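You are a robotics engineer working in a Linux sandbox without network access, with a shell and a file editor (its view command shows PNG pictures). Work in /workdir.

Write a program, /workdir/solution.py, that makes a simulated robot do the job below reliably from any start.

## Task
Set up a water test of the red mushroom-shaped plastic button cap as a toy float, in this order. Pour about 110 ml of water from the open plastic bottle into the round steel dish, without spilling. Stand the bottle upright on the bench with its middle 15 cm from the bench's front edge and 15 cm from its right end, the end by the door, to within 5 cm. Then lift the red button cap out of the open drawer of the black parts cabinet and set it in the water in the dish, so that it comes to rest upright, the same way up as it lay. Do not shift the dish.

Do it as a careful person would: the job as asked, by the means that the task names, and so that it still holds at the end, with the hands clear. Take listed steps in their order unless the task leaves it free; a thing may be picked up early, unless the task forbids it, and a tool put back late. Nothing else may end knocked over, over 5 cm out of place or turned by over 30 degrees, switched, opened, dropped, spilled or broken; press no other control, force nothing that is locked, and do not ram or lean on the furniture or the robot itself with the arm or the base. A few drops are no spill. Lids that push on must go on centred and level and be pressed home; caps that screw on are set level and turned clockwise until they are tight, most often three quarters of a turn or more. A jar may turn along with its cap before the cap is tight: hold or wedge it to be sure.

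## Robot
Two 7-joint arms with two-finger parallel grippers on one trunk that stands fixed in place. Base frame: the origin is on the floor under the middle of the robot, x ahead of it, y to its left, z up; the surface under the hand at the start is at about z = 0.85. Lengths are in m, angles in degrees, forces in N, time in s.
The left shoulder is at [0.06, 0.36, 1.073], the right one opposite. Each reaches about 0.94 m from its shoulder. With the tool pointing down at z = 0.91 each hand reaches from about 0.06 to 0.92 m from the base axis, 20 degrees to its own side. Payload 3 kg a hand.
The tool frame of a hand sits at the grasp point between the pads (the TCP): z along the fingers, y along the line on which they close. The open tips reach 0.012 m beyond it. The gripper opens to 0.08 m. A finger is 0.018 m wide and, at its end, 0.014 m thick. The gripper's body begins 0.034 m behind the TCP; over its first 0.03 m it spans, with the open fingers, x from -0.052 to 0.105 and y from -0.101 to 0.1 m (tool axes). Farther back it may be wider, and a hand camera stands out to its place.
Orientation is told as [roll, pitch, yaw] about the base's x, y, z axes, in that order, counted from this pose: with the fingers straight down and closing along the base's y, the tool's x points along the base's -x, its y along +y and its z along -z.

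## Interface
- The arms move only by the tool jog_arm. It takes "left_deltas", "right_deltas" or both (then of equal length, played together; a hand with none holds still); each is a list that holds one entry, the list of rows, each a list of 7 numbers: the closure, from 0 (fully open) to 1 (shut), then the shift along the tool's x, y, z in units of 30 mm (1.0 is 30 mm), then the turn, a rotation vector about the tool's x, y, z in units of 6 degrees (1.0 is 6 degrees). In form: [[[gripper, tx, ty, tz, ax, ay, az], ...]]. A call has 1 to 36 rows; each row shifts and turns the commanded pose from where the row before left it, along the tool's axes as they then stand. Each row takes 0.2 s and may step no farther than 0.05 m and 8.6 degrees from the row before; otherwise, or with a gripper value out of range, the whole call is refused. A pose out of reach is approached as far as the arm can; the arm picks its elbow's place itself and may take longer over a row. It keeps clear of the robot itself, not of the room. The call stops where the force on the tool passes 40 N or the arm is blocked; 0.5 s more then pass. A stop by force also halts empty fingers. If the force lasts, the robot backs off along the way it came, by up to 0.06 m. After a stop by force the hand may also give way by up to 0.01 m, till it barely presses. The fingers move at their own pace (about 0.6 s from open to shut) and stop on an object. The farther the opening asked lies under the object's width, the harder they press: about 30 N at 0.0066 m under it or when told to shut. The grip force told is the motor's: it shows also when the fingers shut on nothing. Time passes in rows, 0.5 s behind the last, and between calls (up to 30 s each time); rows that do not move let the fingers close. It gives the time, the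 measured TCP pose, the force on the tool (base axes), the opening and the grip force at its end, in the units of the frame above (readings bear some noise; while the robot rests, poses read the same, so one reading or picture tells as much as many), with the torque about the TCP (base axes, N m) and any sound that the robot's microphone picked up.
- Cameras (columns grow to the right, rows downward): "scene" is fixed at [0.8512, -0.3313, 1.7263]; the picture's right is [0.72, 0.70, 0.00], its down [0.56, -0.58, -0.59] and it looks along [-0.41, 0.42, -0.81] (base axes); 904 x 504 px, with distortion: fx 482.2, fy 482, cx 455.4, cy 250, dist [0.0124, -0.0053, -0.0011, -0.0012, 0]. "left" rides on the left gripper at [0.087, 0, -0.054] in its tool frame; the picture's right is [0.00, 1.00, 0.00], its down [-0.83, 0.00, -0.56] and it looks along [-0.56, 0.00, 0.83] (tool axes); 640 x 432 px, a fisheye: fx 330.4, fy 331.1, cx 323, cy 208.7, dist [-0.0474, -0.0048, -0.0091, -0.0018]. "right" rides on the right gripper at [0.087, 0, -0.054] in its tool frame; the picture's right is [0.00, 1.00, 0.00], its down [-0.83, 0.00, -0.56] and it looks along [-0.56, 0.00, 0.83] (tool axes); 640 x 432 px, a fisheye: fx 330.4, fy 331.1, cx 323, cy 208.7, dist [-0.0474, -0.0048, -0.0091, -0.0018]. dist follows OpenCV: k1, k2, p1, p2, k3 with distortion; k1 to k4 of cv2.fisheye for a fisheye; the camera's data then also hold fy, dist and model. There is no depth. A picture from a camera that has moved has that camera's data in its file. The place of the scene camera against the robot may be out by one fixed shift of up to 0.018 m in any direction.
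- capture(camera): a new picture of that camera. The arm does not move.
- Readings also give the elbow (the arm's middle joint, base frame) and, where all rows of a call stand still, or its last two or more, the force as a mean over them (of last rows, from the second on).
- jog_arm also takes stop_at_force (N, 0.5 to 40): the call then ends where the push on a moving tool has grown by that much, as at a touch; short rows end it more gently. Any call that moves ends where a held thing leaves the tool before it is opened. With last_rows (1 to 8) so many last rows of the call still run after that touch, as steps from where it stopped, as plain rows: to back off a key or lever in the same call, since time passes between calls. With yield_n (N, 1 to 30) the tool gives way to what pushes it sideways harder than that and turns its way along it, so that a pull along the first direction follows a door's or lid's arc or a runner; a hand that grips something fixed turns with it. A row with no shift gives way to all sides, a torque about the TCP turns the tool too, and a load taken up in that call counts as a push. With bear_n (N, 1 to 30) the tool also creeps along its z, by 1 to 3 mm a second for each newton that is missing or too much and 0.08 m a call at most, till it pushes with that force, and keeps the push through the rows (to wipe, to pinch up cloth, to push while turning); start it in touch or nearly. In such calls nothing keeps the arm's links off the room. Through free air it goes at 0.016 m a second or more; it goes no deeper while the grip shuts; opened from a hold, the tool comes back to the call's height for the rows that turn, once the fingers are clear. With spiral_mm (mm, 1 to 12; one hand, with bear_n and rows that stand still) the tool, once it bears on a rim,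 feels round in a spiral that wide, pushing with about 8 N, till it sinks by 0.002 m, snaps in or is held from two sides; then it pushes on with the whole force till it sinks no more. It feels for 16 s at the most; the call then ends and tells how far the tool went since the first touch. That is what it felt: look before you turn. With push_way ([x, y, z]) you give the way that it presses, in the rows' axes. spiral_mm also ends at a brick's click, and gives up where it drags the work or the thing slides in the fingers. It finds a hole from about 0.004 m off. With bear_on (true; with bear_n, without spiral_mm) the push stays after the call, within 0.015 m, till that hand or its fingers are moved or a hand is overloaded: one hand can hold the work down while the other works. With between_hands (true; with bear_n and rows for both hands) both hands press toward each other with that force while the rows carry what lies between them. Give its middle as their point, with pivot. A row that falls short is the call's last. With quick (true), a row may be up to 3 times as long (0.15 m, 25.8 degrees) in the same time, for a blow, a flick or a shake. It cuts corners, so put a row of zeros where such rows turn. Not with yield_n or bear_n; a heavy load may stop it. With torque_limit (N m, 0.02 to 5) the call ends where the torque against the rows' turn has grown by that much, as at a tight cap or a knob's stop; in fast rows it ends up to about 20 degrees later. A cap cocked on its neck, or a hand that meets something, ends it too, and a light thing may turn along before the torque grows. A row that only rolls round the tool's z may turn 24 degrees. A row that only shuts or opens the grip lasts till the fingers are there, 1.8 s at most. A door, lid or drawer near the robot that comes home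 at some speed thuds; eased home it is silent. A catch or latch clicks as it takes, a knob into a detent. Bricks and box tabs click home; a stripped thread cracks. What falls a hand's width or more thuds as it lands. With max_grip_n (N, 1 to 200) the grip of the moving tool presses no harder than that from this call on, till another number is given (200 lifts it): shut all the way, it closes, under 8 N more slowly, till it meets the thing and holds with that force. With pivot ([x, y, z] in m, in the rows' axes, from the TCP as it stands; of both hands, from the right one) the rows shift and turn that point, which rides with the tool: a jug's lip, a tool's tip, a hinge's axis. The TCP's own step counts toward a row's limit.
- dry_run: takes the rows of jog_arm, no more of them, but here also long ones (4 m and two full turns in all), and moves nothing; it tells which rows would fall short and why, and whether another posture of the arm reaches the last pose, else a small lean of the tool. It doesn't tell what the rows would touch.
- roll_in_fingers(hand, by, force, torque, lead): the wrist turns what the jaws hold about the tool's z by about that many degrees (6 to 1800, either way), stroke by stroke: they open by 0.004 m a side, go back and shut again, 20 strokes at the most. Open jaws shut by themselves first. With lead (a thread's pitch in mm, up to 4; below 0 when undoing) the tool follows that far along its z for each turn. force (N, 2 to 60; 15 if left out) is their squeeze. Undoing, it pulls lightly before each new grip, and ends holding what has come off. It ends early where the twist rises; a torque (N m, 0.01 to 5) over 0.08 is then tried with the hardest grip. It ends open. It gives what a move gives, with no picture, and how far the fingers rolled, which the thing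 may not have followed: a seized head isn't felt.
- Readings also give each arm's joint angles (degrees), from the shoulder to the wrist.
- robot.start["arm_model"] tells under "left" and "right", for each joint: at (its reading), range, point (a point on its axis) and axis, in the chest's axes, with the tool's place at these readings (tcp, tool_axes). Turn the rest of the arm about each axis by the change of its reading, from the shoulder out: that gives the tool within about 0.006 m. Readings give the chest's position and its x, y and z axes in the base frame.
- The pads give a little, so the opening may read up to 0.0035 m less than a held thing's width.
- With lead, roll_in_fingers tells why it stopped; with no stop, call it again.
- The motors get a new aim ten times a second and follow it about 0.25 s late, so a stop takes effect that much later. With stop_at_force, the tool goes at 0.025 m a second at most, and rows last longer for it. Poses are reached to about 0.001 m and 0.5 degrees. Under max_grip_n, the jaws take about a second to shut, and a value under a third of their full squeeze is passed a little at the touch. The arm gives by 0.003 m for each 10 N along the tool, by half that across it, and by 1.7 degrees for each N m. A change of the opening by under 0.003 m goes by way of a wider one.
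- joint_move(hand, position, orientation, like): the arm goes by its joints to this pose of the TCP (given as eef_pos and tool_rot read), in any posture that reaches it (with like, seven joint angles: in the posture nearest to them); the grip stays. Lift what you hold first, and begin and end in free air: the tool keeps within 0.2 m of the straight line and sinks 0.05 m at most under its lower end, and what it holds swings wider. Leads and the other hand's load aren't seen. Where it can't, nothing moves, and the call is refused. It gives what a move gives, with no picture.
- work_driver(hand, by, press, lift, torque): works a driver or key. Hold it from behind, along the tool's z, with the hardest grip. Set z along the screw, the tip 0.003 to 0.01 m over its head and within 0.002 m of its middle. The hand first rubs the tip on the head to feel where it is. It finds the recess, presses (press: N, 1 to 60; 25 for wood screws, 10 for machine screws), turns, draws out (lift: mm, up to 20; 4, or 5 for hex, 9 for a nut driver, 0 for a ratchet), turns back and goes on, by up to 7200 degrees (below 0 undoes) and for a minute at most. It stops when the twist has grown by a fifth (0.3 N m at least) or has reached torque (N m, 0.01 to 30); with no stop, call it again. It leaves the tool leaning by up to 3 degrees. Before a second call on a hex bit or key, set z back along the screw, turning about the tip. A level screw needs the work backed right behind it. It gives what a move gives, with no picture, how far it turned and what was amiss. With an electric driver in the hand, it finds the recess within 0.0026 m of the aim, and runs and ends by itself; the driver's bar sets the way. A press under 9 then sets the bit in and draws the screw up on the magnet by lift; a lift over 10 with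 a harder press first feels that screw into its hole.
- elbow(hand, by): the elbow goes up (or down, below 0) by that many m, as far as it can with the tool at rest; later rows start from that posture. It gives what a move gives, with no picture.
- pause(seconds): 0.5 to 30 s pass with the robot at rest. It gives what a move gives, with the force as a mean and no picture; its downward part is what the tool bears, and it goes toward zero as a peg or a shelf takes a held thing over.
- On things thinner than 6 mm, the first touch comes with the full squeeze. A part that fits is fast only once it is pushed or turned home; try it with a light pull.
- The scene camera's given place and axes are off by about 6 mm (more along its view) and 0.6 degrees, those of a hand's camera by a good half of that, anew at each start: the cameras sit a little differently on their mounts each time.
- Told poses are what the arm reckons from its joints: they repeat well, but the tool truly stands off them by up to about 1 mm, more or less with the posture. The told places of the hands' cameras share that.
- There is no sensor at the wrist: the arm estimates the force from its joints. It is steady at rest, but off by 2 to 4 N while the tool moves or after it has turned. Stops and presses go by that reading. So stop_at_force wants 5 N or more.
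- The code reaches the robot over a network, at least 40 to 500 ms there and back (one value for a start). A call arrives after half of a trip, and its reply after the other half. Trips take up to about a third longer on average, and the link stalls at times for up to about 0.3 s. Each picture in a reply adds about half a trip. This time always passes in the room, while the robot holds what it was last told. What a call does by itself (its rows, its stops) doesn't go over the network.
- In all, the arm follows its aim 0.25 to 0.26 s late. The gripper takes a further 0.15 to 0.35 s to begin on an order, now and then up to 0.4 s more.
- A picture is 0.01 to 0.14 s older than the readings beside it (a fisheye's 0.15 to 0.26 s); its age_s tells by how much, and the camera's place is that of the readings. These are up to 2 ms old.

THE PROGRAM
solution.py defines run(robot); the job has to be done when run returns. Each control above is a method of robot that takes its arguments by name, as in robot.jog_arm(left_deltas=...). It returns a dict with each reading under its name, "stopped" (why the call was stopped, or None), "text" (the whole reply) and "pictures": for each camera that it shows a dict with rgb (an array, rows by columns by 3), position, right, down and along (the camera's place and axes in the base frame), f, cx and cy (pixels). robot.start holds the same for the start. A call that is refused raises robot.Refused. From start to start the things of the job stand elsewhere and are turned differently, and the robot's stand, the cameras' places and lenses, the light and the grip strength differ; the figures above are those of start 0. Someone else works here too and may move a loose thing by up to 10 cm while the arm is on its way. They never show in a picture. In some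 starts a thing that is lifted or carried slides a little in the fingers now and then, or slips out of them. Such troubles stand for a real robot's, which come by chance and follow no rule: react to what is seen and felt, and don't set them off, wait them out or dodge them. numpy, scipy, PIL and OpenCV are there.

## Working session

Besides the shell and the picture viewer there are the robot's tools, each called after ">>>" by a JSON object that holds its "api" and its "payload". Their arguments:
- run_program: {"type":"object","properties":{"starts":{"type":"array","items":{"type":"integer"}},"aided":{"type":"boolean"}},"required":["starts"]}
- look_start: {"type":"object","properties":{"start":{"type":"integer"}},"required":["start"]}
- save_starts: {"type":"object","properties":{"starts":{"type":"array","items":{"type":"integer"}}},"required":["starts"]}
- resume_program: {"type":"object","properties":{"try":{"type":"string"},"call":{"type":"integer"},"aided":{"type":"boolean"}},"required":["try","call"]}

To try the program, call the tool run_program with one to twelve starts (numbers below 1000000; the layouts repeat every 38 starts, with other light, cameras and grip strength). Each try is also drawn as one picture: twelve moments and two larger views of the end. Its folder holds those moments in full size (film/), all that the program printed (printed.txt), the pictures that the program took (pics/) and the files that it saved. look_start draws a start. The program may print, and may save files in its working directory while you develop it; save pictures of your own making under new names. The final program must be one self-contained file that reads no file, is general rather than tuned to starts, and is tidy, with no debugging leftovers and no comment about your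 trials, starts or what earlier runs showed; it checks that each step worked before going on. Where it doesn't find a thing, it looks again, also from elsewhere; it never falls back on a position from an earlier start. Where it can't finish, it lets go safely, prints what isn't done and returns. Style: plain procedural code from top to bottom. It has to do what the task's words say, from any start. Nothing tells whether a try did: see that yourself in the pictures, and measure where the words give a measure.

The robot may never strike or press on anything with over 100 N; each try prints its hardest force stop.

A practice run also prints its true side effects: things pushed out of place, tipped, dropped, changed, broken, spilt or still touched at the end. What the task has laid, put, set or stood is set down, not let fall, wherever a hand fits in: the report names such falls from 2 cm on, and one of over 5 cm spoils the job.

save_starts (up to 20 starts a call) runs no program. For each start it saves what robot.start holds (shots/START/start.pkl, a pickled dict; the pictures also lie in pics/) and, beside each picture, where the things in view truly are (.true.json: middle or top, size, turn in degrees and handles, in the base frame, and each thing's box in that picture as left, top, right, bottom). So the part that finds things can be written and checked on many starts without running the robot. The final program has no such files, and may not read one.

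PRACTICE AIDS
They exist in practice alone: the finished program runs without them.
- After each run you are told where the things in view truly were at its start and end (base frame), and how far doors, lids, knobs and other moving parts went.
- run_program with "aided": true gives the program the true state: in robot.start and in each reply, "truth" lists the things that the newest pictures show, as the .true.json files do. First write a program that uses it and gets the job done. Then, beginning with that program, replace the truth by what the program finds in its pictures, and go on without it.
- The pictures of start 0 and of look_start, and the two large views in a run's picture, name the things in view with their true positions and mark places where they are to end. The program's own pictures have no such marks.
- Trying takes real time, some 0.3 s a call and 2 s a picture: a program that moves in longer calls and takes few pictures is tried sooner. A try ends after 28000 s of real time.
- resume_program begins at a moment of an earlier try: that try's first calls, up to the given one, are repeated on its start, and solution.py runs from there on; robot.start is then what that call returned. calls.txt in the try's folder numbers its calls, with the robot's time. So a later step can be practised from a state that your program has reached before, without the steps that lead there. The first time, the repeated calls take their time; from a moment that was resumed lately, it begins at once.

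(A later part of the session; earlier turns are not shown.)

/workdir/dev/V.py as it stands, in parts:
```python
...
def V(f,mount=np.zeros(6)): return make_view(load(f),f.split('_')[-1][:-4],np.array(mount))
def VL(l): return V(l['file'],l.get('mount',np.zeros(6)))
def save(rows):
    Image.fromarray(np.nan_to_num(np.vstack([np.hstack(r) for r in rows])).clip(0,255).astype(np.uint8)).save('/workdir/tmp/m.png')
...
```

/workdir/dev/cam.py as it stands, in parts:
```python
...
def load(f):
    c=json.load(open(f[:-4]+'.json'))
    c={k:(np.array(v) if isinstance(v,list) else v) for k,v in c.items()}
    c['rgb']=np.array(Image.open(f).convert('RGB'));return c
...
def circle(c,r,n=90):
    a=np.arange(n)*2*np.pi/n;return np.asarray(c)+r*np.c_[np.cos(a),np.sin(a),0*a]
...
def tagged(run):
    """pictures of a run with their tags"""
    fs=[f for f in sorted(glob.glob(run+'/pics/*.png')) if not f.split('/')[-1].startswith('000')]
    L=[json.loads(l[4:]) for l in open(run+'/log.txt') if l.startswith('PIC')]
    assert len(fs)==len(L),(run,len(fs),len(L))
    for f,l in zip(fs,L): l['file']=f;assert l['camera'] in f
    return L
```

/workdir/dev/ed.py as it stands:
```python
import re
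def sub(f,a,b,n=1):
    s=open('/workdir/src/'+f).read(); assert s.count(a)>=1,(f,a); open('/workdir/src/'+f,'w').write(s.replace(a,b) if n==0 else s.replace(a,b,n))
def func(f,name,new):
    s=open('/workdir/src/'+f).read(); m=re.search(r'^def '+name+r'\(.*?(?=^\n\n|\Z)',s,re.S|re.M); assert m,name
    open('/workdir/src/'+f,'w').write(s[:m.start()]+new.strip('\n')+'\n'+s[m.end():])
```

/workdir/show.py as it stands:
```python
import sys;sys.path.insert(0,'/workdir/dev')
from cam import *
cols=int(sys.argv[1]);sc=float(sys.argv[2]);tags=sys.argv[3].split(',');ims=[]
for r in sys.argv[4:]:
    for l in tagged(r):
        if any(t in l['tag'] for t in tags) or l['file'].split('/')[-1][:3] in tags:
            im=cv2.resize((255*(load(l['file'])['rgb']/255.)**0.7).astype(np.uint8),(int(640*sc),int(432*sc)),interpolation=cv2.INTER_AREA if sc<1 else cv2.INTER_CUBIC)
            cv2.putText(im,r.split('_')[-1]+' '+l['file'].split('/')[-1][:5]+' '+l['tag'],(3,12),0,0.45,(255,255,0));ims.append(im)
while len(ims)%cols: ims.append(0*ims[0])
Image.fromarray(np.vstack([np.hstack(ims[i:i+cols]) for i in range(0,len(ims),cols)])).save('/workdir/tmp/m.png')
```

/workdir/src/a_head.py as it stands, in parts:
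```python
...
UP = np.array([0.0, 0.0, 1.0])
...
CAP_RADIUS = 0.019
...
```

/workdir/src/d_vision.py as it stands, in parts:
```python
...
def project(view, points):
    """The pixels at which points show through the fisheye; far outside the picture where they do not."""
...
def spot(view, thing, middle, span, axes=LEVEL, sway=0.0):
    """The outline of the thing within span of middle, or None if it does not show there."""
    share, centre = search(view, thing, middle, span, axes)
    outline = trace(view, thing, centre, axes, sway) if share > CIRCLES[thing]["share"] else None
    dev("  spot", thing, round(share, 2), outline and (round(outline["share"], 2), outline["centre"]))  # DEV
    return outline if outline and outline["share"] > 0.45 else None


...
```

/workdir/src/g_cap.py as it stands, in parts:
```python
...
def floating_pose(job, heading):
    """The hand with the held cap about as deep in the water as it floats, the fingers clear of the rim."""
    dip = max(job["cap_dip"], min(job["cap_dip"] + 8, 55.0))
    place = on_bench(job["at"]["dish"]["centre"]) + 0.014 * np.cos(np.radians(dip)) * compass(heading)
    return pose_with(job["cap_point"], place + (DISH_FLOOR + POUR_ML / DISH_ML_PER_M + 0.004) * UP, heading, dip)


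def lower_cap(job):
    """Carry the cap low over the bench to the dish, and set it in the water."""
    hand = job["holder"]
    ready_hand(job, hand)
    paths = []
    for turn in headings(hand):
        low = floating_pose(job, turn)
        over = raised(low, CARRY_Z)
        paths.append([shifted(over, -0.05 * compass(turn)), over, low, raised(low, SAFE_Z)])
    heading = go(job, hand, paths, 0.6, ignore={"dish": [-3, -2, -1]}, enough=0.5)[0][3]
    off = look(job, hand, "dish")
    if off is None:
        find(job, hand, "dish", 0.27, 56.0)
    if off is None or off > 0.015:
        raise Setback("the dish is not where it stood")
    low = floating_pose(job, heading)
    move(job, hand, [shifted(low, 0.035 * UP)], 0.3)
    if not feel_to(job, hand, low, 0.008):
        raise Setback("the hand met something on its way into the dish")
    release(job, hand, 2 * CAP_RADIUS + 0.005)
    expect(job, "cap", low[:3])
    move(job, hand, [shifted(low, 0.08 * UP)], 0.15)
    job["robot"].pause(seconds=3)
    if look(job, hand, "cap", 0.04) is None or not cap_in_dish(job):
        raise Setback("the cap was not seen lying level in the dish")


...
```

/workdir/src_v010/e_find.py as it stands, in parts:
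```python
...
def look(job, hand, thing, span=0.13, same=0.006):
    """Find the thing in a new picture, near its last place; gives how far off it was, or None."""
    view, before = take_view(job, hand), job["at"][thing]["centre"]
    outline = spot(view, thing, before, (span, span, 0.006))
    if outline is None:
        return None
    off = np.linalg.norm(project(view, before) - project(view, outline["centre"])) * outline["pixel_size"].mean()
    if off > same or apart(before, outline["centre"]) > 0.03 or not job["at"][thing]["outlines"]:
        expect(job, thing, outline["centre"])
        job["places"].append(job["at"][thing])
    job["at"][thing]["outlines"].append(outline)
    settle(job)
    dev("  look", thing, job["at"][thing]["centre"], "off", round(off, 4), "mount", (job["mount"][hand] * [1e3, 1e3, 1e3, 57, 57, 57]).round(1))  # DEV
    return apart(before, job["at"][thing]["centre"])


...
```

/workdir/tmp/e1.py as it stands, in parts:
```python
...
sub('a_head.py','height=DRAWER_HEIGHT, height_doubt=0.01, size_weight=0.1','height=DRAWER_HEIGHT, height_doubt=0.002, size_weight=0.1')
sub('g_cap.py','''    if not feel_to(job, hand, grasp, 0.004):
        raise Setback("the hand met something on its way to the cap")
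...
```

View /workdir/runs/016_start60/film.png

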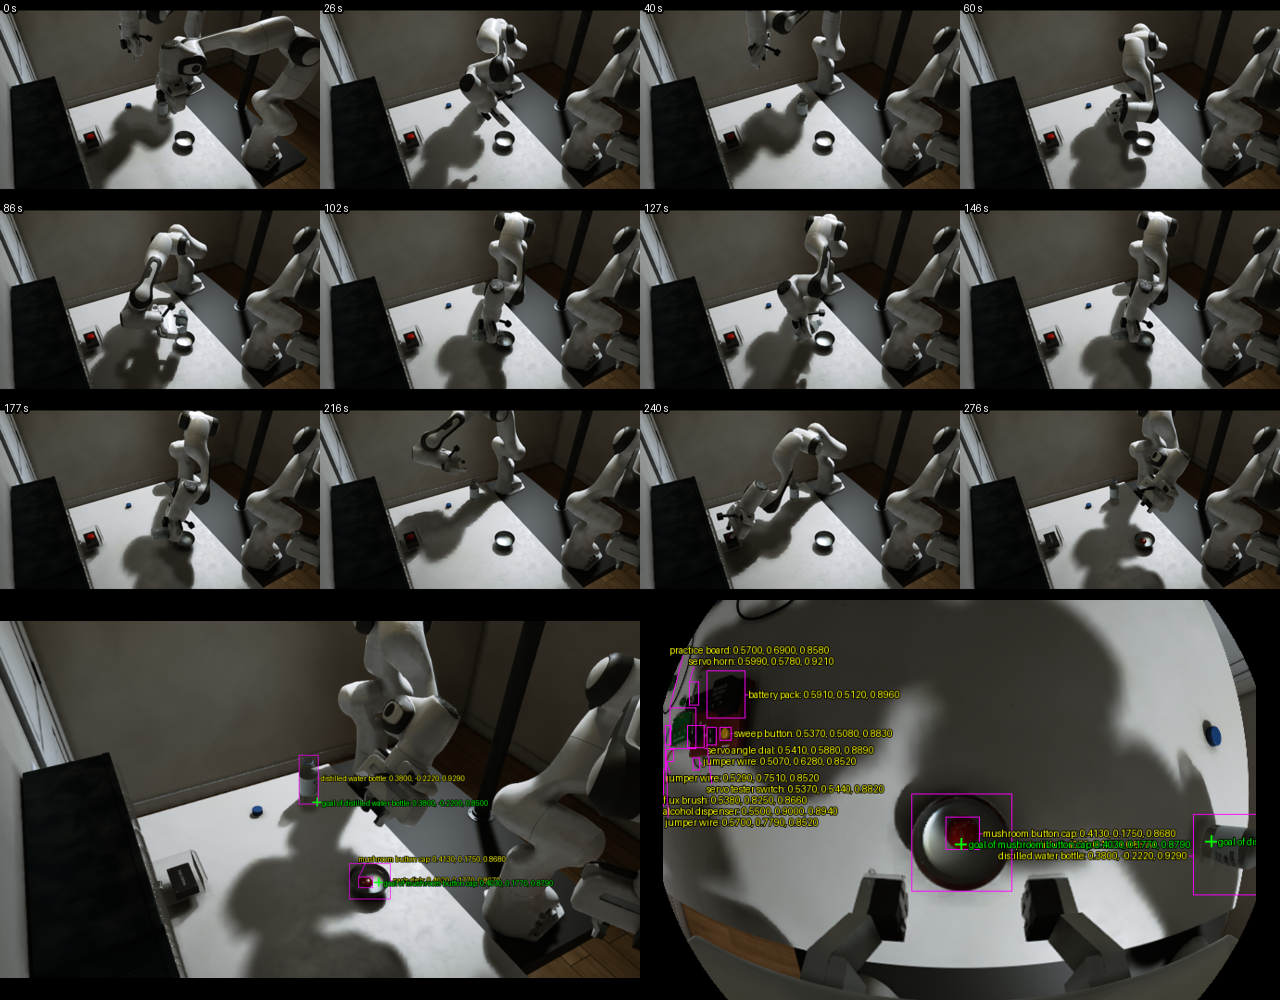

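```bash
cd /workdir && for s in 60 59 58 45 57 53; do echo == $s; ./lg runs/016_start$s | tail -13 | grep -E "jog|look dish|PIC"; done; python3 show.py 3 0.6 lower_cap runs/016_start60 runs/016_start59 runs/016_start57
```

```text
== 60
 jog r 257.6 24 [0.36 0.176 0.92 0.073 54.7 ] err [-0.1 1. 0.5 0.1 -0.3] q [85 21 -21 120 -48 34 -74] F [1.3,-2.7,0.9] o 0.0367 21.2 
PIC27 r look<lower_cap {b: [0,2,0],d: [1,2,0],c: [467,-204,-10,5]}
 look dish [0.4031 0.1766 0.8844] off 0.0052 mount [1.6 2.3 -5.6 0.4 0.1 -0.2]
 jog r 260.7 7 [0.412 0.177 0.912 0.028 55. ] err [0.3 -0. -0.5 0. -0. ] q [82 25 -22 116 -45 31 -80] F [0.8,-2.9,1.3] o 0.0367 21.5 
 jog r 262.9 5 [0.412 0.177 0.877 -0.5 55.4 ] err [0.4 0.1 0.2 -0.5 0.4] q [81 29 -22 116 -46 28 -77] F [-1.1,0.2,-1.9] o 0.0367 21.4 
 jog r 265.0 5 [0.412 0.177 0.877 -0.515 55.199] err [-0.1 -0.1 0. -0. -0.2] q [81 29 -23 116 -46 28 -76] F [-0.8,0.8,-0.5] o 0.0428 0.1 
 jog r 269.6 19 [0.411 0.177 0.957 0.028 55. ] err [-1. 0.2 -0.4 0. -0. ] q [80 20 -20 116 -44 36 -84] F [-0.8,0.8,-2.2] o 0.0428 0.1 
PIC28 r look<lower_cap {b: [2,3,0],d: [0,0,0],c: [-1,2,6]}
 jog r 275.7 6 [0.411 0.177 1.1 0.028 55. ] err [0.1 -0.1 0.2 0. 0. ] q [79 8 -16 110 -38 51 -96] F [-2.0,0.6,-2.4] o 0.0428 0.1 
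== 59
 jog r 217.0 26 [0.432 0.326 0.919 -0.058 54.6 ] err [-0.2 0.4 -1.4 -0.1 -0.4] q [70 46 -5 77 -40 49 -88] F [2.0,0.4,-0.5] o 0.037 20.4 
PIC23 r look<lower_cap {b: [-3,1,0],d: [-1,3,0],c: [392,-354,-9,5]}
 look dish [0.4734 0.3251 0.8847] off 0.0026 mount [0.3 2.8 1.9 -0.3 -0.3 0.1]
 jog r 220.0 7 [0.482 0.325 0.912 -0.157 55.3 ] err [0.5 -0.3 -0.7 -0.2 0.3] q [66 51 -4 70 -38 49 -93] F [1.1,0.9,-1.7] o 0.037 20.1 
 jog r 222.2 5 [0.482 0.325 0.878 0.285 54.8 ] err [-0.4 -0.2 0.3 0.3 -0.2] q [66 54 -5 70 -40 46 -91] F [-0.8,0.5,1.5] o 0.037 20.4 
 jog r 223.9 5 [0.481 0.325 0.877 0.388 54.799] err [-0.1 -0.1 -0.2 0.1 -0. ] q [66 54 -5 71 -40 46 -90] F [-1.3,0.8,1.7] o 0.043 0.1 
 jog r 228.6 19 [0.482 0.326 0.957 -0.215 54.8 ] err [0.3 0.9 0.1 -0.2 -0.2] q [65 48 -3 70 -38 52 -95] F [-1.4,-0.1,0.4] o 0.043 0.0 
PIC24 r look<lower_cap {b: [-2,2,0],d: [-3,1,0],c: [-4,2,6]}
 jog r 234.9 6 [0.483 0.326 1.1 -0.115 54.9 ] err [0.7 -0.4 -0.4 0.1 0.1] q [65 42 0 60 -34 66 -105] F [0.1,-0.6,1.9] o 0.043 0.0 
== 58
 jog l 243.6 22 [0.387 0.011 0.919 9.972 55.1 ] err [0.2 0.6 -0.6 -0. 0.1] q [76 1 -25 146 -65 33 -62] F [2.6,0.5,1.8] o 0.0367 23.5 
PIC26 l look<lower_cap {b: [-1,-1,0],d: [0,0,-1],c: [487,9,-3,5]}
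 look dish [0.4279 0.0175 0.884 ] off 0.0017 mount [2.3 2.3 -6.1 -0.4 0.2 -0.1]
 jog l 246.5 7 [0.436 0.019 0.912 9.928 55. ] err [0.1 -0.1 -0. -0.1 -0. ] q [72 6 -27 142 -67 28 -65] F [-0.7,-1.8,1.5] o 0.0367 23.5 
 jog l 248.6 5 [0.437 0.019 0.877 9.928 55. ] err [0.3 0. -0.4 -0.1 -0. ] q [76 13 -32 140 -71 23 -59] F [2.3,2.2,-0.4] o 0.0367 23.8 
 jog l 251.4 5 [0.436 0.019 0.877 9.89 54.599] err [-0.2 -0.1 0.1 -0. -0.4] q [76 13 -31 140 -71 24 -59] F [3.5,2.2,-0.9] o 0.0428 0.1 
 jog l 255.9 19 [0.436 0.019 0.958 9.985 55. ] err [0.1 0.3 0.4 -0. -0. ] q [75 -1 -29 142 -62 33 -72] F [0.7,1.2,-2.7] o 0.0428 0.0 
PIC27 l look<lower_cap {b: [-1,-1,0],d: [-1,1,-1],c: [-1,-1,6]}
 jog l 261.9 6 [0.437 0.02 1.1 9.885 55. ] err [0.4 0.4 0. -0.1 0. ] q [78 -17 -27 136 -51 52 -89] F [0.3,-0.3,-1.9] o 0.0428 0.1 
== 45
 jog r 238.4 24 [0.351 -0.036 0.919 -19.886 55.1 ] err [-0.1 0.5 -1. 0.1 0.1] q [114 -6 -58 150 -64 44 -52] F [1.8,0.6,0.2] o 0.0367 21.6 
PIC24 r look<lower_cap {b: [1,-1,0],d: [0,0,-1],c: [526,6,-9,5]}
 look dish [0.3902 -0.0506 0.8843] off 0.0011 mount [-3.5 -0.8 2.4 -0. -0.1 -0.3]
 jog r 241.7 7 [0.399 -0.054 0.912 -20.127 54.9 ] err [0.8 -0.5 0.2 -0.1 -0.1] q [110 -1 -62 148 -65 37 -56] F [-0.5,-0.2,-0.9] o 0.0367 21.8 
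 jog r 244.1 5 [0.398 -0.053 0.877 -20.127 54.9 ] err [-0.5 0.1 -0.1 -0.1 -0.1] q [111 11 -63 148 -61 26 -55] F [1.7,1.9,0.6] o 0.0367 21.5 
 jog r 246.9 5 [0.398 -0.053 0.877 -20.185 55.199] err [0. 0.4 0.2 -0.1 0.3] q [110 11 -63 148 -60 26 -56] F [1.8,1.9,1.1] o 0.0428 0.0 
 jog r 251.6 19 [0.398 -0.053 0.957 -19.742 54.8 ] err [-0.3 0.3 -0.1 0.3 -0.2] q [112 -15 -62 147 -68 50 -59] F [1.7,-0.1,-0.4] o 0.0428 0.1 
PIC25 r look<lower_cap {b: [1,-1,0],d: [0,0,0],c: [0,3,6]}
 jog r 258.2 6 [0.398 -0.054 1.1 -19.842 54.8 ] err [0.2 -0.5 -0.4 -0.1 0. ] q [107 -33 -47 140 -62 75 -71] F [1.5,0.4,-0.9] o 0.0428 0.2 
== 57
 jog r 204.9 28 [0.325 0.255 0.918 49.97 54.899] err [-0.4 -0.3 -2.1 -0. -0.1] q [64 25 -1 117 -62 8 -108] F [-0.6,-0.2,-1.6] o 0.0367 20.6 
PIC23 r look<lower_cap {b: [-1,0,0],d: [0,1,0],c: [501,-284,-11,3]}
 look dish [0.3516 0.2885 0.8837] off 0.0045 mount [5.8 0.9 -4.2 0.5 -0. -0.3]
 jog r 207.5 7 [0.357 0.295 0.912 49.973 54.9 ] err [0.2 0.2 -0. -0. -0.1] q [58 33 4 107 -55 10 -117] F [0.0,-1.4,-1.4] o 0.0367 19.9 
 jog r 209.6 5 [0.357 0.295 0.878 50.027 54.8 ] err [-0.2 0.2 0.3 0. -0.2] q [62 37 0 105 -60 8 -111] F [-0.5,0.2,1.2] o 0.0367 20.2 
 jog r 211.2 5 [0.358 0.294 0.877 50.014 55.2 ] err [0.7 -0.8 -0.2 -0. 0.4] q [61 37 1 105 -59 8 -112] F [-0.4,0.5,1.2] o 0.0428 0.0 
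 jog r 215.6 19 [0.357 0.296 0.957 50.014 55.2 ] err [-0.3 0.5 0.2 0. 0.2] q [55 28 9 108 -48 14 -125] F [-0.8,0.8,1.4] o 0.0428 0.0 
PIC24 r look<lower_cap {b: [0,1,0],d: [0,3,-1],c: [-1,0,7]}
 jog r 221.3 6 [0.356 0.295 1.099 49.969 54.699] err [-0.8 -0.7 -0.8 -0. -0.5] q [47 16 20 106 -32 28 -141] F [-0.7,0.5,0.9] o 0.0428 0.1 
== 53
 jog r 312.6 22 [0.413 0.162 0.92 -0.215 54.8 ] err [0.3 0.4 0.1 -0.2 -0.2] q [74 22 -15 118 -51 33 -77] F [-0.2,-1.1,-0.2] o 0.0367 25.0 
PIC34 r look<lower_cap {b: [1,-1,0],d: [1,0,0],c: [417,-241,-12,9]}
 look dish [0.4539 0.1614 0.8843] off 0.0004 mount [1.1 -1.6 -5. 0.3 -0. 0.1]
 jog r 315.3 7 [0.462 0.162 0.913 0.272 55.1 ] err [-0. 0.4 0.6 0.3 0.1] q [69 26 -15 114 -49 30 -82] F [-0.8,-0.7,-1.2] o 0.0367 24.5 
 jog r 317.5 5 [0.463 0.161 0.877 -0.286 55.2 ] err [0.3 -0.2 -0.3 -0.3 0.2] q [69 30 -15 113 -51 27 -78] F [1.4,-0.1,0.1] o 0.0367 24.5 
 jog r 319.6 5 [0.463 0.161 0.877 -0.273 54.9 ] err [0. -0.2 -0.1 0. -0.3] q [69 30 -16 113 -52 28 -78] F [1.1,0.7,0.5] o 0.0429 0.1 
 jog r 324.0 19 [0.463 0.161 0.958 0.214 55.2 ] err [1. -0.2 0.7 0.2 0.2] q [67 21 -12 114 -47 34 -87] F [0.1,-0.3,0.6] o 0.0429 0.0 
PIC35 r look<lower_cap {b: [0,-1,0],d: [1,0,0],c: [0,0,6]}
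 jog r 329.8 6 [0.463 0.162 1.1 0.314 55.2 ] err [-0.1 0.5 0.3 0.1 0. ] q [65 10 -8 108 -38 48 -100] F [1.5,-0.6,0.6] o 0.0429 0.0 
```

View /workdir/tmp/m.png

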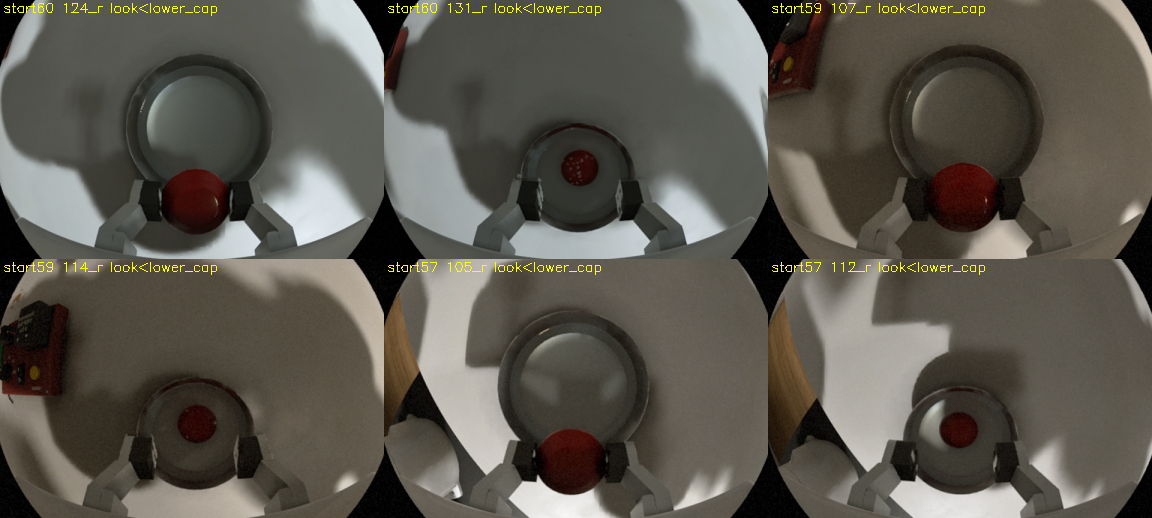

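```bash
cd /workdir && cat dev/V.py; cat show.py; ./lg runs/016_start60 | grep -A2 -E "^PIC" | grep -B1 -A1 "spot dish"
```

```text
import sys,time,json,glob,warnings;sys.path.insert(0,'/workdir/dev');warnings.simplefilter('ignore')
import cam
from cam import load,tagged,stretch,Image
dev=lambda *a:None
exec(''.join(open(f).read() for f in sorted(glob.glob('/workdir/src/[a-z]_*.py'))))
LAY=json.load(open('/workdir/layouts.json'))
def V(f,mount=np.zeros(6)): return make_view(load(f),f.split('_')[-1][:-4],np.array(mount))
def VL(l): return V(l['file'],l.get('mount',np.zeros(6)))
def save(rows):
    Image.fromarray(np.nan_to_num(np.vstack([np.hstack(r) for r in rows])).clip(0,255).astype(np.uint8)).save('/workdir/tmp/m.png')
def held(l):
    v=VL(l);pose=np.array(l['pose']);A=tool_axes(pose)@bottle_axes(10.)
    o=spot(v,'bottle',pose[:3]+A@[.002,0,.057],(.012,.008,.012),A);return v,o['centre']-RING_HEIGHT*A[:,2],A
import sys;sys.path.insert(0,'/workdir/dev')
from cam import *
cols=int(sys.argv[1]);sc=float(sys.argv[2]);tags=sys.argv[3].split(',');ims=[]
for r in sys.argv[4:]:
    for l in tagged(r):
        if any(t in l['tag'] for t in tags) or l['file'].split('/')[-1][:3] in tags:
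            im=cv2.resize((255*(load(l['file'])['rgb']/255.)**0.7).astype(np.uint8),(int(640*sc),int(432*sc)),interpolation=cv2.INTER_AREA if sc<1 else cv2.INTER_CUBIC)
            cv2.putText(im,r.split('_')[-1]+' '+l['file'].split('/')[-1][:5]+' '+l['tag'],(3,12),0,0.45,(255,255,0));ims.append(im)
while len(ims)%cols: ims.append(0*ims[0])
Image.fromarray(np.vstack([np.hstack(ims[i:i+cols]) for i in range(0,len(ims),cols)])).save('/workdir/tmp/m.png')
PIC5 r look<find {b: [2,2,0],d: [4,4,0],c: [-2,1,0]}
 spot dish 0.94 ((0.98),([0.4016,0.1745,0.8817]))
 look dish [0.4016 0.1745 0.8847] off 0.0036 mount [-0. 0. -3.1 -0. 0. 0. ]
--
PIC6 r look<find {b: [2,2,0],d: [1,2,0],c: [-2,1,0]}
 spot dish 0.93 ((0.99),([0.4013,0.1751,0.8846]))
 look dish [0.4018 0.1749 0.8847] off 0.0006 mount [0.3 0.1 -3.4 -0. 0. 0. ]
--
PIC7 r look<find {b: [2,2,0],d: [1,2,0],c: [-2,1,0]}
 spot dish 0.93 ((0.92),([0.4016,0.1754,0.8837]))
 look dish [0.4018 0.1749 0.8847] off 0.0003 mount [0.3 0.4 -3.6 0. 0. -0. ]
--
PIC12 r look<bring_to_dish {b: [-27,-116,-60,40],d: [1,2,0],c: [-2,1,0]}
 spot dish 0.82 ((0.89),([0.4022,0.1754,0.8847]))
 look dish [0.4018 0.1751 0.8847] off 0.0005 mount [-0.9 0.5 -3.1 0.1 0.3 -0.2]
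--
PIC27 r look<lower_cap {b: [0,2,0],d: [1,2,0],c: [467,-204,-10,5]}
 spot dish 0.64 ((0.52),([0.4046,0.1793,0.8773]))
 look dish [0.4031 0.1766 0.8844] off 0.0052 mount [1.6 2.3 -5.6 0.4 0.1 -0.2]
```

```bash
cd /workdir && ./lg runs/016_start60 | sed -n 14,42p | grep -E "plan|jog"; cat > tmp/o1.py <<'EOF'
exec(open('/workdir/dev/V.py').read())
np.set_printoptions(precision=1,suppress=True)
ims=[]
for r in sorted(glob.glob('runs/01[356]*')):
    L=[l for l in tagged(r) if l['tag']=='look<lower_cap']
    if not L: continue
    l=L[-2];v=VL(l);c=np.array(l['at']['dish'])
    o=spot(v,'dish',c,(.13,.13,.006));o2=spot(v,'dish',c,(.13,.13,0))
    T=np.array(l['truth']['dish'][:3])+[0,0,.0177]
    f=lambda o:((v['place']+(o['centre']-v['place'])*(T[2]-v['place'][2])/(o['centre'][2]-v['place'][2])-T)[:2]*1e3,round((o['centre'][2]-T[2])*1e3,1),round(o['share'],2))
    print(r,(c-T)[:2]*1e3,*f(o),'|',*f(o2))
    if r[-2:] in('60','59','57'):
        im=cv2.resize((255*(load(l['file'])['rgb']/255.)**0.5).astype(np.uint8),None,fx=2,fy=2,interpolation=cv2.INTER_CUBIC)
        for p,w in zip(o['pixels'],o['outward']):
            if w.any(): cv2.circle(im,tuple((p*2+.5).round().astype(int)),1,(0,255,0),-1)
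        for p in project(v,c+o['rim'])[::3]: cv2.circle(im,tuple((p*2+.5).round().astype(int)),1,(255,255,0),-1)
        ims.append(im[120:750,380:940])
save([ims])
EOF
python3 tmp/o1.py
```

```text
 jog r 16.6 7 [0.48 -0.22 1.281 -180.04 62.2 ] err [-0.2 0.5 0.7 -0. 0.2] q [10 0 4 86 8 121 17] F [3.2,-0.2,2.0] o 0.08 0.0 
 plan right 1.0 0 [0.446 0.177 1.061 -180. 56. ]
 jog r 26.1 17 [0.446 0.176 1.06 -179.832 55.9 ] err [-0.2 -0.3 -1.3 0.2 -0.1] q [35 40 18 64 14 100 51] F [2.5,-1.9,3.9] o 0.08 0.0 
 plan right 1.0 0 [0.409 0.134 1.061 -260. 56. ]
 jog r 31.4 17 [0.409 0.134 1.062 -260.144 55.7 ] err [0.5 -0. 0.5 -0.1 -0.3] q [34 2 16 124 43 38 100] F [-1.0,-2.4,3.1] o 0.08 0.2 
 plan right 1.0 0 [0.5 0.093 1.052 -220. 30. ]
 jog r 35.3 10 [0.499 0.092 1.052 -219.84 30.1 ] err [-0.4 -0.4 0.5 0.2 0.1] q [20 28 13 93 50 88 57] F [0.0,-1.4,5.7] o 0.08 0.0 
 jog r 40.1 16 [0.579 -0.2 1.18 -220. 90. ] err [-0.8 0.3 -0.5 -0.2 0. ] q [14 -4 3 107 0 77 57] F [-0.1,-0.8,1.5] o 0.08 0.1 
 jog r 43.1 1 [0.58 -0.2 1.18 -130. 90.1 ] err [-0.2 -0.3 0.4 -0. 0.1] q [16 -4 1 107 0 77 -33] F [0.5,-0.4,1.2] o 0.08 0.1 
 plan right 1.0 0 [0.442 -0.02 1.093 -130. 50. ]
 jog r 46.1 10 [0.442 -0.019 1.093 -129.894 49.8 ] err [-0.5 0.9 0. 0.1 -0.2] q [32 20 14 87 -7 113 -4] F [3.5,-2.1,3.9] o 0.08 0.1 
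runs/013_start40 [1.6 0.3] [ 1.4 -0.2] 1.4 0.89 | [ 1.4 -0.2] 1.4 0.89
runs/013_start42 [ 1.2 -0.2] [ 1.4 -0.2] -0.2 0.8 | [ 1.4 -0.2] -0.2 0.81
runs/013_start68 [-0.2  0.4] [-0.7 -1.4] -1.8 0.59 | [-0.7 -1.4] -1.8 0.59
runs/013_start72 [-0.9  0.9] [-0.9  1. ] -0.4 0.92 | [-0.9  1. ] -0.4 0.92
runs/015_start38 [1.  0.2] [-0.2 -0.4] -0.6 0.79 | [-0.1 -0.4] -0.5 0.73
runs/015_start48 [1.4 0.8] [0.6 0.5] -0.6 0.77 | [0.6 0.5] -0.6 0.77
runs/015_start51 [-0.6 -0.5] [-1.6 -1.2] 0.0 0.82 | [-1.6 -1.2] 0.0 0.83
runs/015_start55 [-0.3 -1.1] [ 2.2 -0.3] -1.5 0.73 | [ 2.  -0.9] -1.1 0.72
runs/016_start45 [ 0.3 -0.4] [-0.2 -1.3] -0.5 0.82 | [-0.2 -1.3] -0.4 0.82
runs/016_start50 [1.9 0.6] [1.5 0.3] -1.1 0.82 | [1.5 0.3] -1.1 0.83
runs/016_start53 [0.9 0.3] [0.7 0.6] -0.3 0.84 | [0.7 0.6] -0.3 0.86
runs/016_start56 [ 1.5 -0.2] [-0.2 -1.2] 1.4 0.78 | [-0.2 -1.2] 1.5 0.78
runs/016_start57 [-0.3  0.7] [-3.1  4. ] -10.7 0.6 | [-1.5 -1.2] -0.4 0.71
runs/016_start58 [ 0.  -0.5] [-1.5 -0.7] -1.8 0.8 | [-1.5 -0.7] -1.7 0.79
runs/016_start59 [-1.1  2.9] [-1.   0.6] 0.4 0.78 | [-0.9  0.6] 0.3 0.79
runs/016_start60 [0.8 2.1] [3.5 6.1] -7.4 0.61 | [-0.   1.2] 0.1 0.83
```

View /workdir/tmp/m.png

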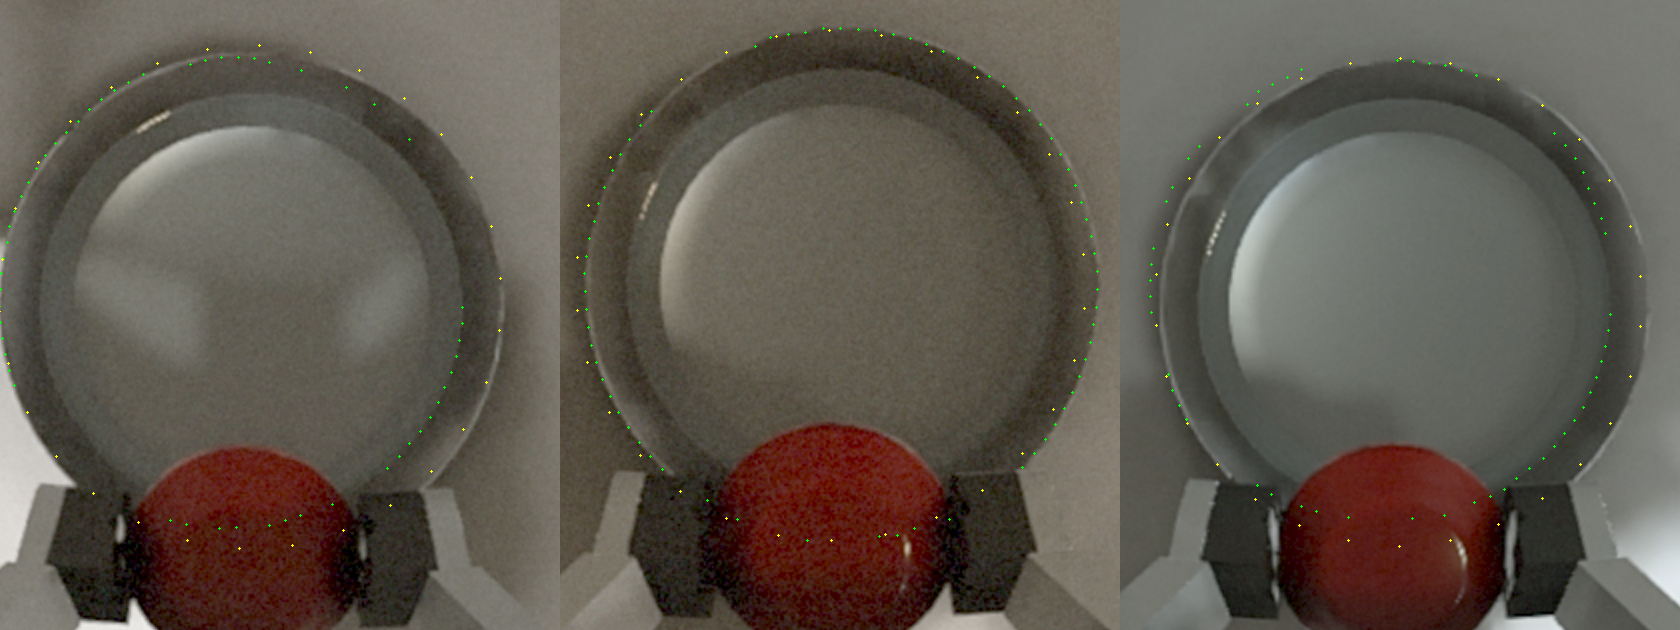

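```bash
cd /workdir && cat > tmp/e2.py <<'EOF'
import sys; sys.path.insert(0,'dev')
from ed import *
sub('e_find.py','''    outline = spot(view, thing, before, (span, span, 0.006))
    if outline is None:
        return None
''','''    outlines = [spot(view, thing, before, (span, span, rise)) for rise in (0.0, 0.006)]
    if not any(outlines):
        return None
    outline = max(filter(None, outlines), key=lambda found: found["share"])
''')
sub('g_cap.py','''0.014 * np.cos(np.radians(dip))''','''0.01 * np.cos(np.radians(dip))''')
sub('g_cap.py','''DISH_ML_PER_M + 0.004) * UP''','''DISH_ML_PER_M + 0.007) * UP''')
sub('g_cap.py','''2 * CAP_RADIUS + 0.005)''','''2 * CAP_RADIUS + 0.004)''')
sub('g_cap.py','''The hand with the held cap about as deep in the water as it floats, the fingers clear of the rim.''','''The hand with the stem of the held cap in the water, the fingers clear of the dish's wall.''')
EOF
python3 tmp/e2.py && ./mk && for a in "34 fall" "37 bottle" "4 dish"; do echo == $a; OMP_NUM_THREADS=1 python3 dev/fake.py v $a 0 2 | grep -v "^   jog l" | grep -B9 -A3 -m1 -E "no safe|fell short"; done
```

```text
1164 solution.py
== 34 fall
   jog r [   0.388   -0.22     1.1   -180.      10.   ] [ 27.  16. -15. 107.  19. 137.  12.]
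   jog r [   0.58   -0.2     1.18 -180.     90.  ] [ 31.  -4. -14. 107.  -1.  77.  18.]
   jog r [   0.58   -0.2     1.18 -180.     90.  ] [ 17.  -3.   0. 107.   0.  77.  17.]
   jog r [   0.3   -0.7    1.2 -210.    90. ] [ -9. -33. -35. 125. -19.  83.  -8.]
  plan left 1.0 0 [  0.319   0.209   1.061 210.     56.   ]
  plan left 1.0 0 [ 0.283  0.146  1.061 90.    56.   ]
  plan left 1.0 0 [  0.394   0.124   1.052 150.     30.   ]
  plan left 1.0 0 [ 0.397  0.068  1.037 10.    45.   ]
  plan left 1.0 0 [ 0.472  0.082  0.861 10.    90.   ]
Setback: the left arm has no safe way to go.
SETBACK the left arm has no safe way to go
Setback: the left arm has no safe way to go.
SETBACK the left arm has no safe way to go
== 37 bottle
  plan right 0.8 0 [  0.55    0.091   0.931 -60.     10.   ]
   jog r [  0.522   0.138   1.1   -60.     10.   ] [ 64.  53.   2.  52. -70. 120. -65.]
   jog r [  0.522   0.138   0.931 -60.     10.   ] [ 63.  66.   3.  51. -66. 115. -53.]
Setback: the bottle is not where it stood.
SETBACK the bottle is not where it stood
   jog r [  0.522   0.138   0.931 -60.     10.   ] [ 63.  66.   3.  51. -66. 115. -53.]
   jog r [  0.491   0.178   1.096 -59.902  10.302] [ 82.  82. -76.  23.  -5. 119. -87.]
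   jog r [  0.491   0.178   1.096 -59.902  10.302] [ 81.  82. -76.  22.  -5. 120. -87.]
   jog r [  0.577  -0.301   0.917 -58.274 136.162] [ -2.  94. -27.   6.  68. 166. -52.]
Setback: the right arm was stopped (the arm fell short).
SETBACK the right arm was stopped (the arm fell short)
   jog r [   0.604   -0.384    0.878  -36.943 -177.399] [-17.  99. -18.   6.  76. 155. -59.]
   jog r [   0.598   -0.366    0.893  -41.209 -114.687] [-43.  97.  42.  68.  65. 142. -93.]
== 4 dish
   jog r [   0.58   -0.2     1.18 -130.     90.  ] [ 17.  -3.   0. 106.   0.  77. -33.]
  plan right 1.0 0 [  0.691  -0.063   1.093 -70.     50.   ]
   jog r [  0.691  -0.063   1.093 -70.     50.   ] [ 32.  34.   5.  71. -41.  89. -68.]
  plan right 0.88 0 [  0.708  -0.109   0.931 -70.     10.   ]
   jog r [  0.689  -0.058   1.1   -70.     10.   ] [ 47.  45.  -6.  66. -68. 106. -64.]
   jog r [  0.689  -0.058   0.931 -70.     10.   ] [ 45.  59.  -4.  65. -65. 101. -52.]
   jog r [  0.708  -0.109   0.931 -70.     10.   ] [ 42.  55.  -5.  73. -67.  96. -50.]
   jog r [  0.708  -0.109   0.931 -70.     10.   ] [ 42.  55.  -5.  73. -67.  96. -50.]
   jog r [  0.708  -0.109   1.001 -70.     10.   ] [ 42.  48.  -6.  75. -68.  97. -55.]
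Setback: the right arm has no safe way to go.
SETBACK the right arm has no safe way to go
   jog r [  0.708  -0.109   1.001 -70.     10.   ] [ 42.  48.  -6.  75. -68.  97. -55.]
Setback: the right arm has no safe way to go.
```

```bash
cd /workdir && cat > tmp/o2.py <<'EOF'
import json,glob,numpy as np
L=json.load(open('layouts.json'))
for r in sorted(glob.glob('runs/*/log.txt')):
    n=int(r.split('start')[1].split('/')[0]);lay=L[str(n%38)];seen={};t=0
    for l in open(r):
        if l.startswith('  jog'): t=l.split()[2]
        if l.startswith('PIC'):
            try: d=json.loads(l[4:])
            except: continue
            if 'see_held' in d.get('tag',''): seen['bottle']=1
            if 'take_from_drawer<' in d.get('tag',''): seen['cap']=1
            for k,v in (d.get('truth') or {}).items():
                if k in lay and k not in seen and np.linalg.norm(np.array(v[:2])-lay[k])>.008: seen[k]=1;print(r,t,d['tag'],k,lay[k],v)
EOF
python3 tmp/o2.py; python3 -c "
import json,numpy as np
L=json.load(open('/workdir/layouts.json'))
for k in ('dish','bottle'):
  a=np.array([v[k] for v in L.values()]);print(k,a.min(0),a.max(0))
print([(k,v['dish']) for k,v in L.items() if v['dish'][1]>.25])"
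```

```text
runs/007_start30/log.txt 33.3 before bottle [0.437, -0.218] [0.581, 0.137, 0.989, 1]
runs/007_start4/log.txt 54.7 before bottle [0.709, -0.112] [0.424, 0.357, 0.989, 1]
runs/007_start4/log.txt 149.2 capheld cap [0.877, 0.021] [0.785, 0.06, 1.106, 0]
runs/007_start9/log.txt 50.4 before bottle [0.745, -0.093] [0.357, -0.057, 0.988, 0]
runs/007_start9/log.txt 129.3 capheld cap [0.877, -0.079] [0.783, -0.111, 1.106, 0]
runs/008_start14/log.txt 36.8 before bottle [0.401, -0.232] [0.345, 0.057, 0.99, 0]
runs/008_start14/log.txt 129.8 capheld cap [0.827, 0.021] [0.737, 0.061, 1.103, 0]
runs/008_start26/log.txt 44.9 before bottle [0.732, 0.006] [0.504, -0.009, 0.989, 0]
runs/008_start26/log.txt 138.3 capheld cap [0.877, 0.021] [0.778, 0.022, 1.107, 1]
runs/008_start3/log.txt 34.0 before bottle [0.662, -0.147] [0.416, -0.071, 0.986, 0]
runs/008_start3/log.txt 124.6 capheld cap [0.827, 0.021] [0.727, 0.022, 1.107, 0]
runs/008_start30/log.txt 32.9 before bottle [0.437, -0.218] [0.58, 0.136, 0.989, 0]
runs/008_start34/log.txt 38.7 before bottle [0.43, -0.024] [0.306, 0.18, 0.99, 0]
runs/008_start34/log.txt 132.4 capheld cap [0.777, -0.029] [0.678, -0.029, 1.107, 1]
runs/008_start5/log.txt 44.2 before bottle [0.321, -0.159] [0.441, 0.044, 0.99, 0]
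runs/008_start5/log.txt 141.6 capheld cap [0.877, -0.079] [0.777, -0.078, 1.107, 0]
runs/009_start14/log.txt 94.1 look<bring_to_dish bottle [0.401, -0.232] [0.432, 0.008, 0.99, 40]
runs/009_start14/log.txt 251.6 look<float_cap cap [0.827, 0.021] [0.317, 0.066, 0.949, 5]
runs/009_start30/log.txt 63.9 look<bring_to_dish bottle [0.437, -0.218] [0.447, 0.126, 0.989, 40]
runs/011_start14/log.txt 253.5  bottle [0.401, -0.232] [0.377, -0.171, 0.929, 0]
runs/011_start14/log.txt 253.5  cap [0.827, 0.021] [0.6, 0.151, 0.859, 0]
runs/012_start14/log.txt 305.3 look<find bottle [0.401, -0.232] [0.377, -0.171, 0.929, 0]
runs/012_start14/log.txt 305.3 look<find cap [0.827, 0.021] [0.633, 0.151, 0.859, 0]
runs/014_start14/log.txt 262.5 look<find bottle [0.401, -0.232] [0.377, -0.171, 0.929, 0]
runs/014_start14/log.txt 262.5 look<find cap [0.827, 0.021] [0.614, 0.151, 0.859, 0]
runs/015_start45/log.txt 242.4 look<find cap [0.877, -0.029] [0.869, -0.029, 0.907, 0]
runs/015_start46/log.txt 288.0 look<find cap [0.877, -0.079] [0.867, -0.079, 0.907, 0]
runs/015_start50/log.txt 253.1 look<find cap [0.877, -0.029] [0.867, -0.03, 0.907, 0]
runs/015_start53/log.txt 248.2 look<find cap [0.827, -0.079] [0.818, -0.079, 0.907, 0]
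runs/015_start55/log.txt 241.0 look<find cap [0.877, -0.029] [0.866, -0.029, 0.907, 0]
dish [ 0.283 -0.094] [0.565 0.373]
bottle [ 0.282 -0.352] [0.773 0.116]
[('1', [0.478, 0.315]), ('4', [0.445, 0.373]), ('16', [0.472, 0.322]), ('17', [0.355, 0.266]), ('19', [0.352, 0.286]), ('21', [0.475, 0.323]), ('23', [0.381, 0.251]), ('27', [0.474, 0.259]), ('35', [0.347, 0.274])]
```

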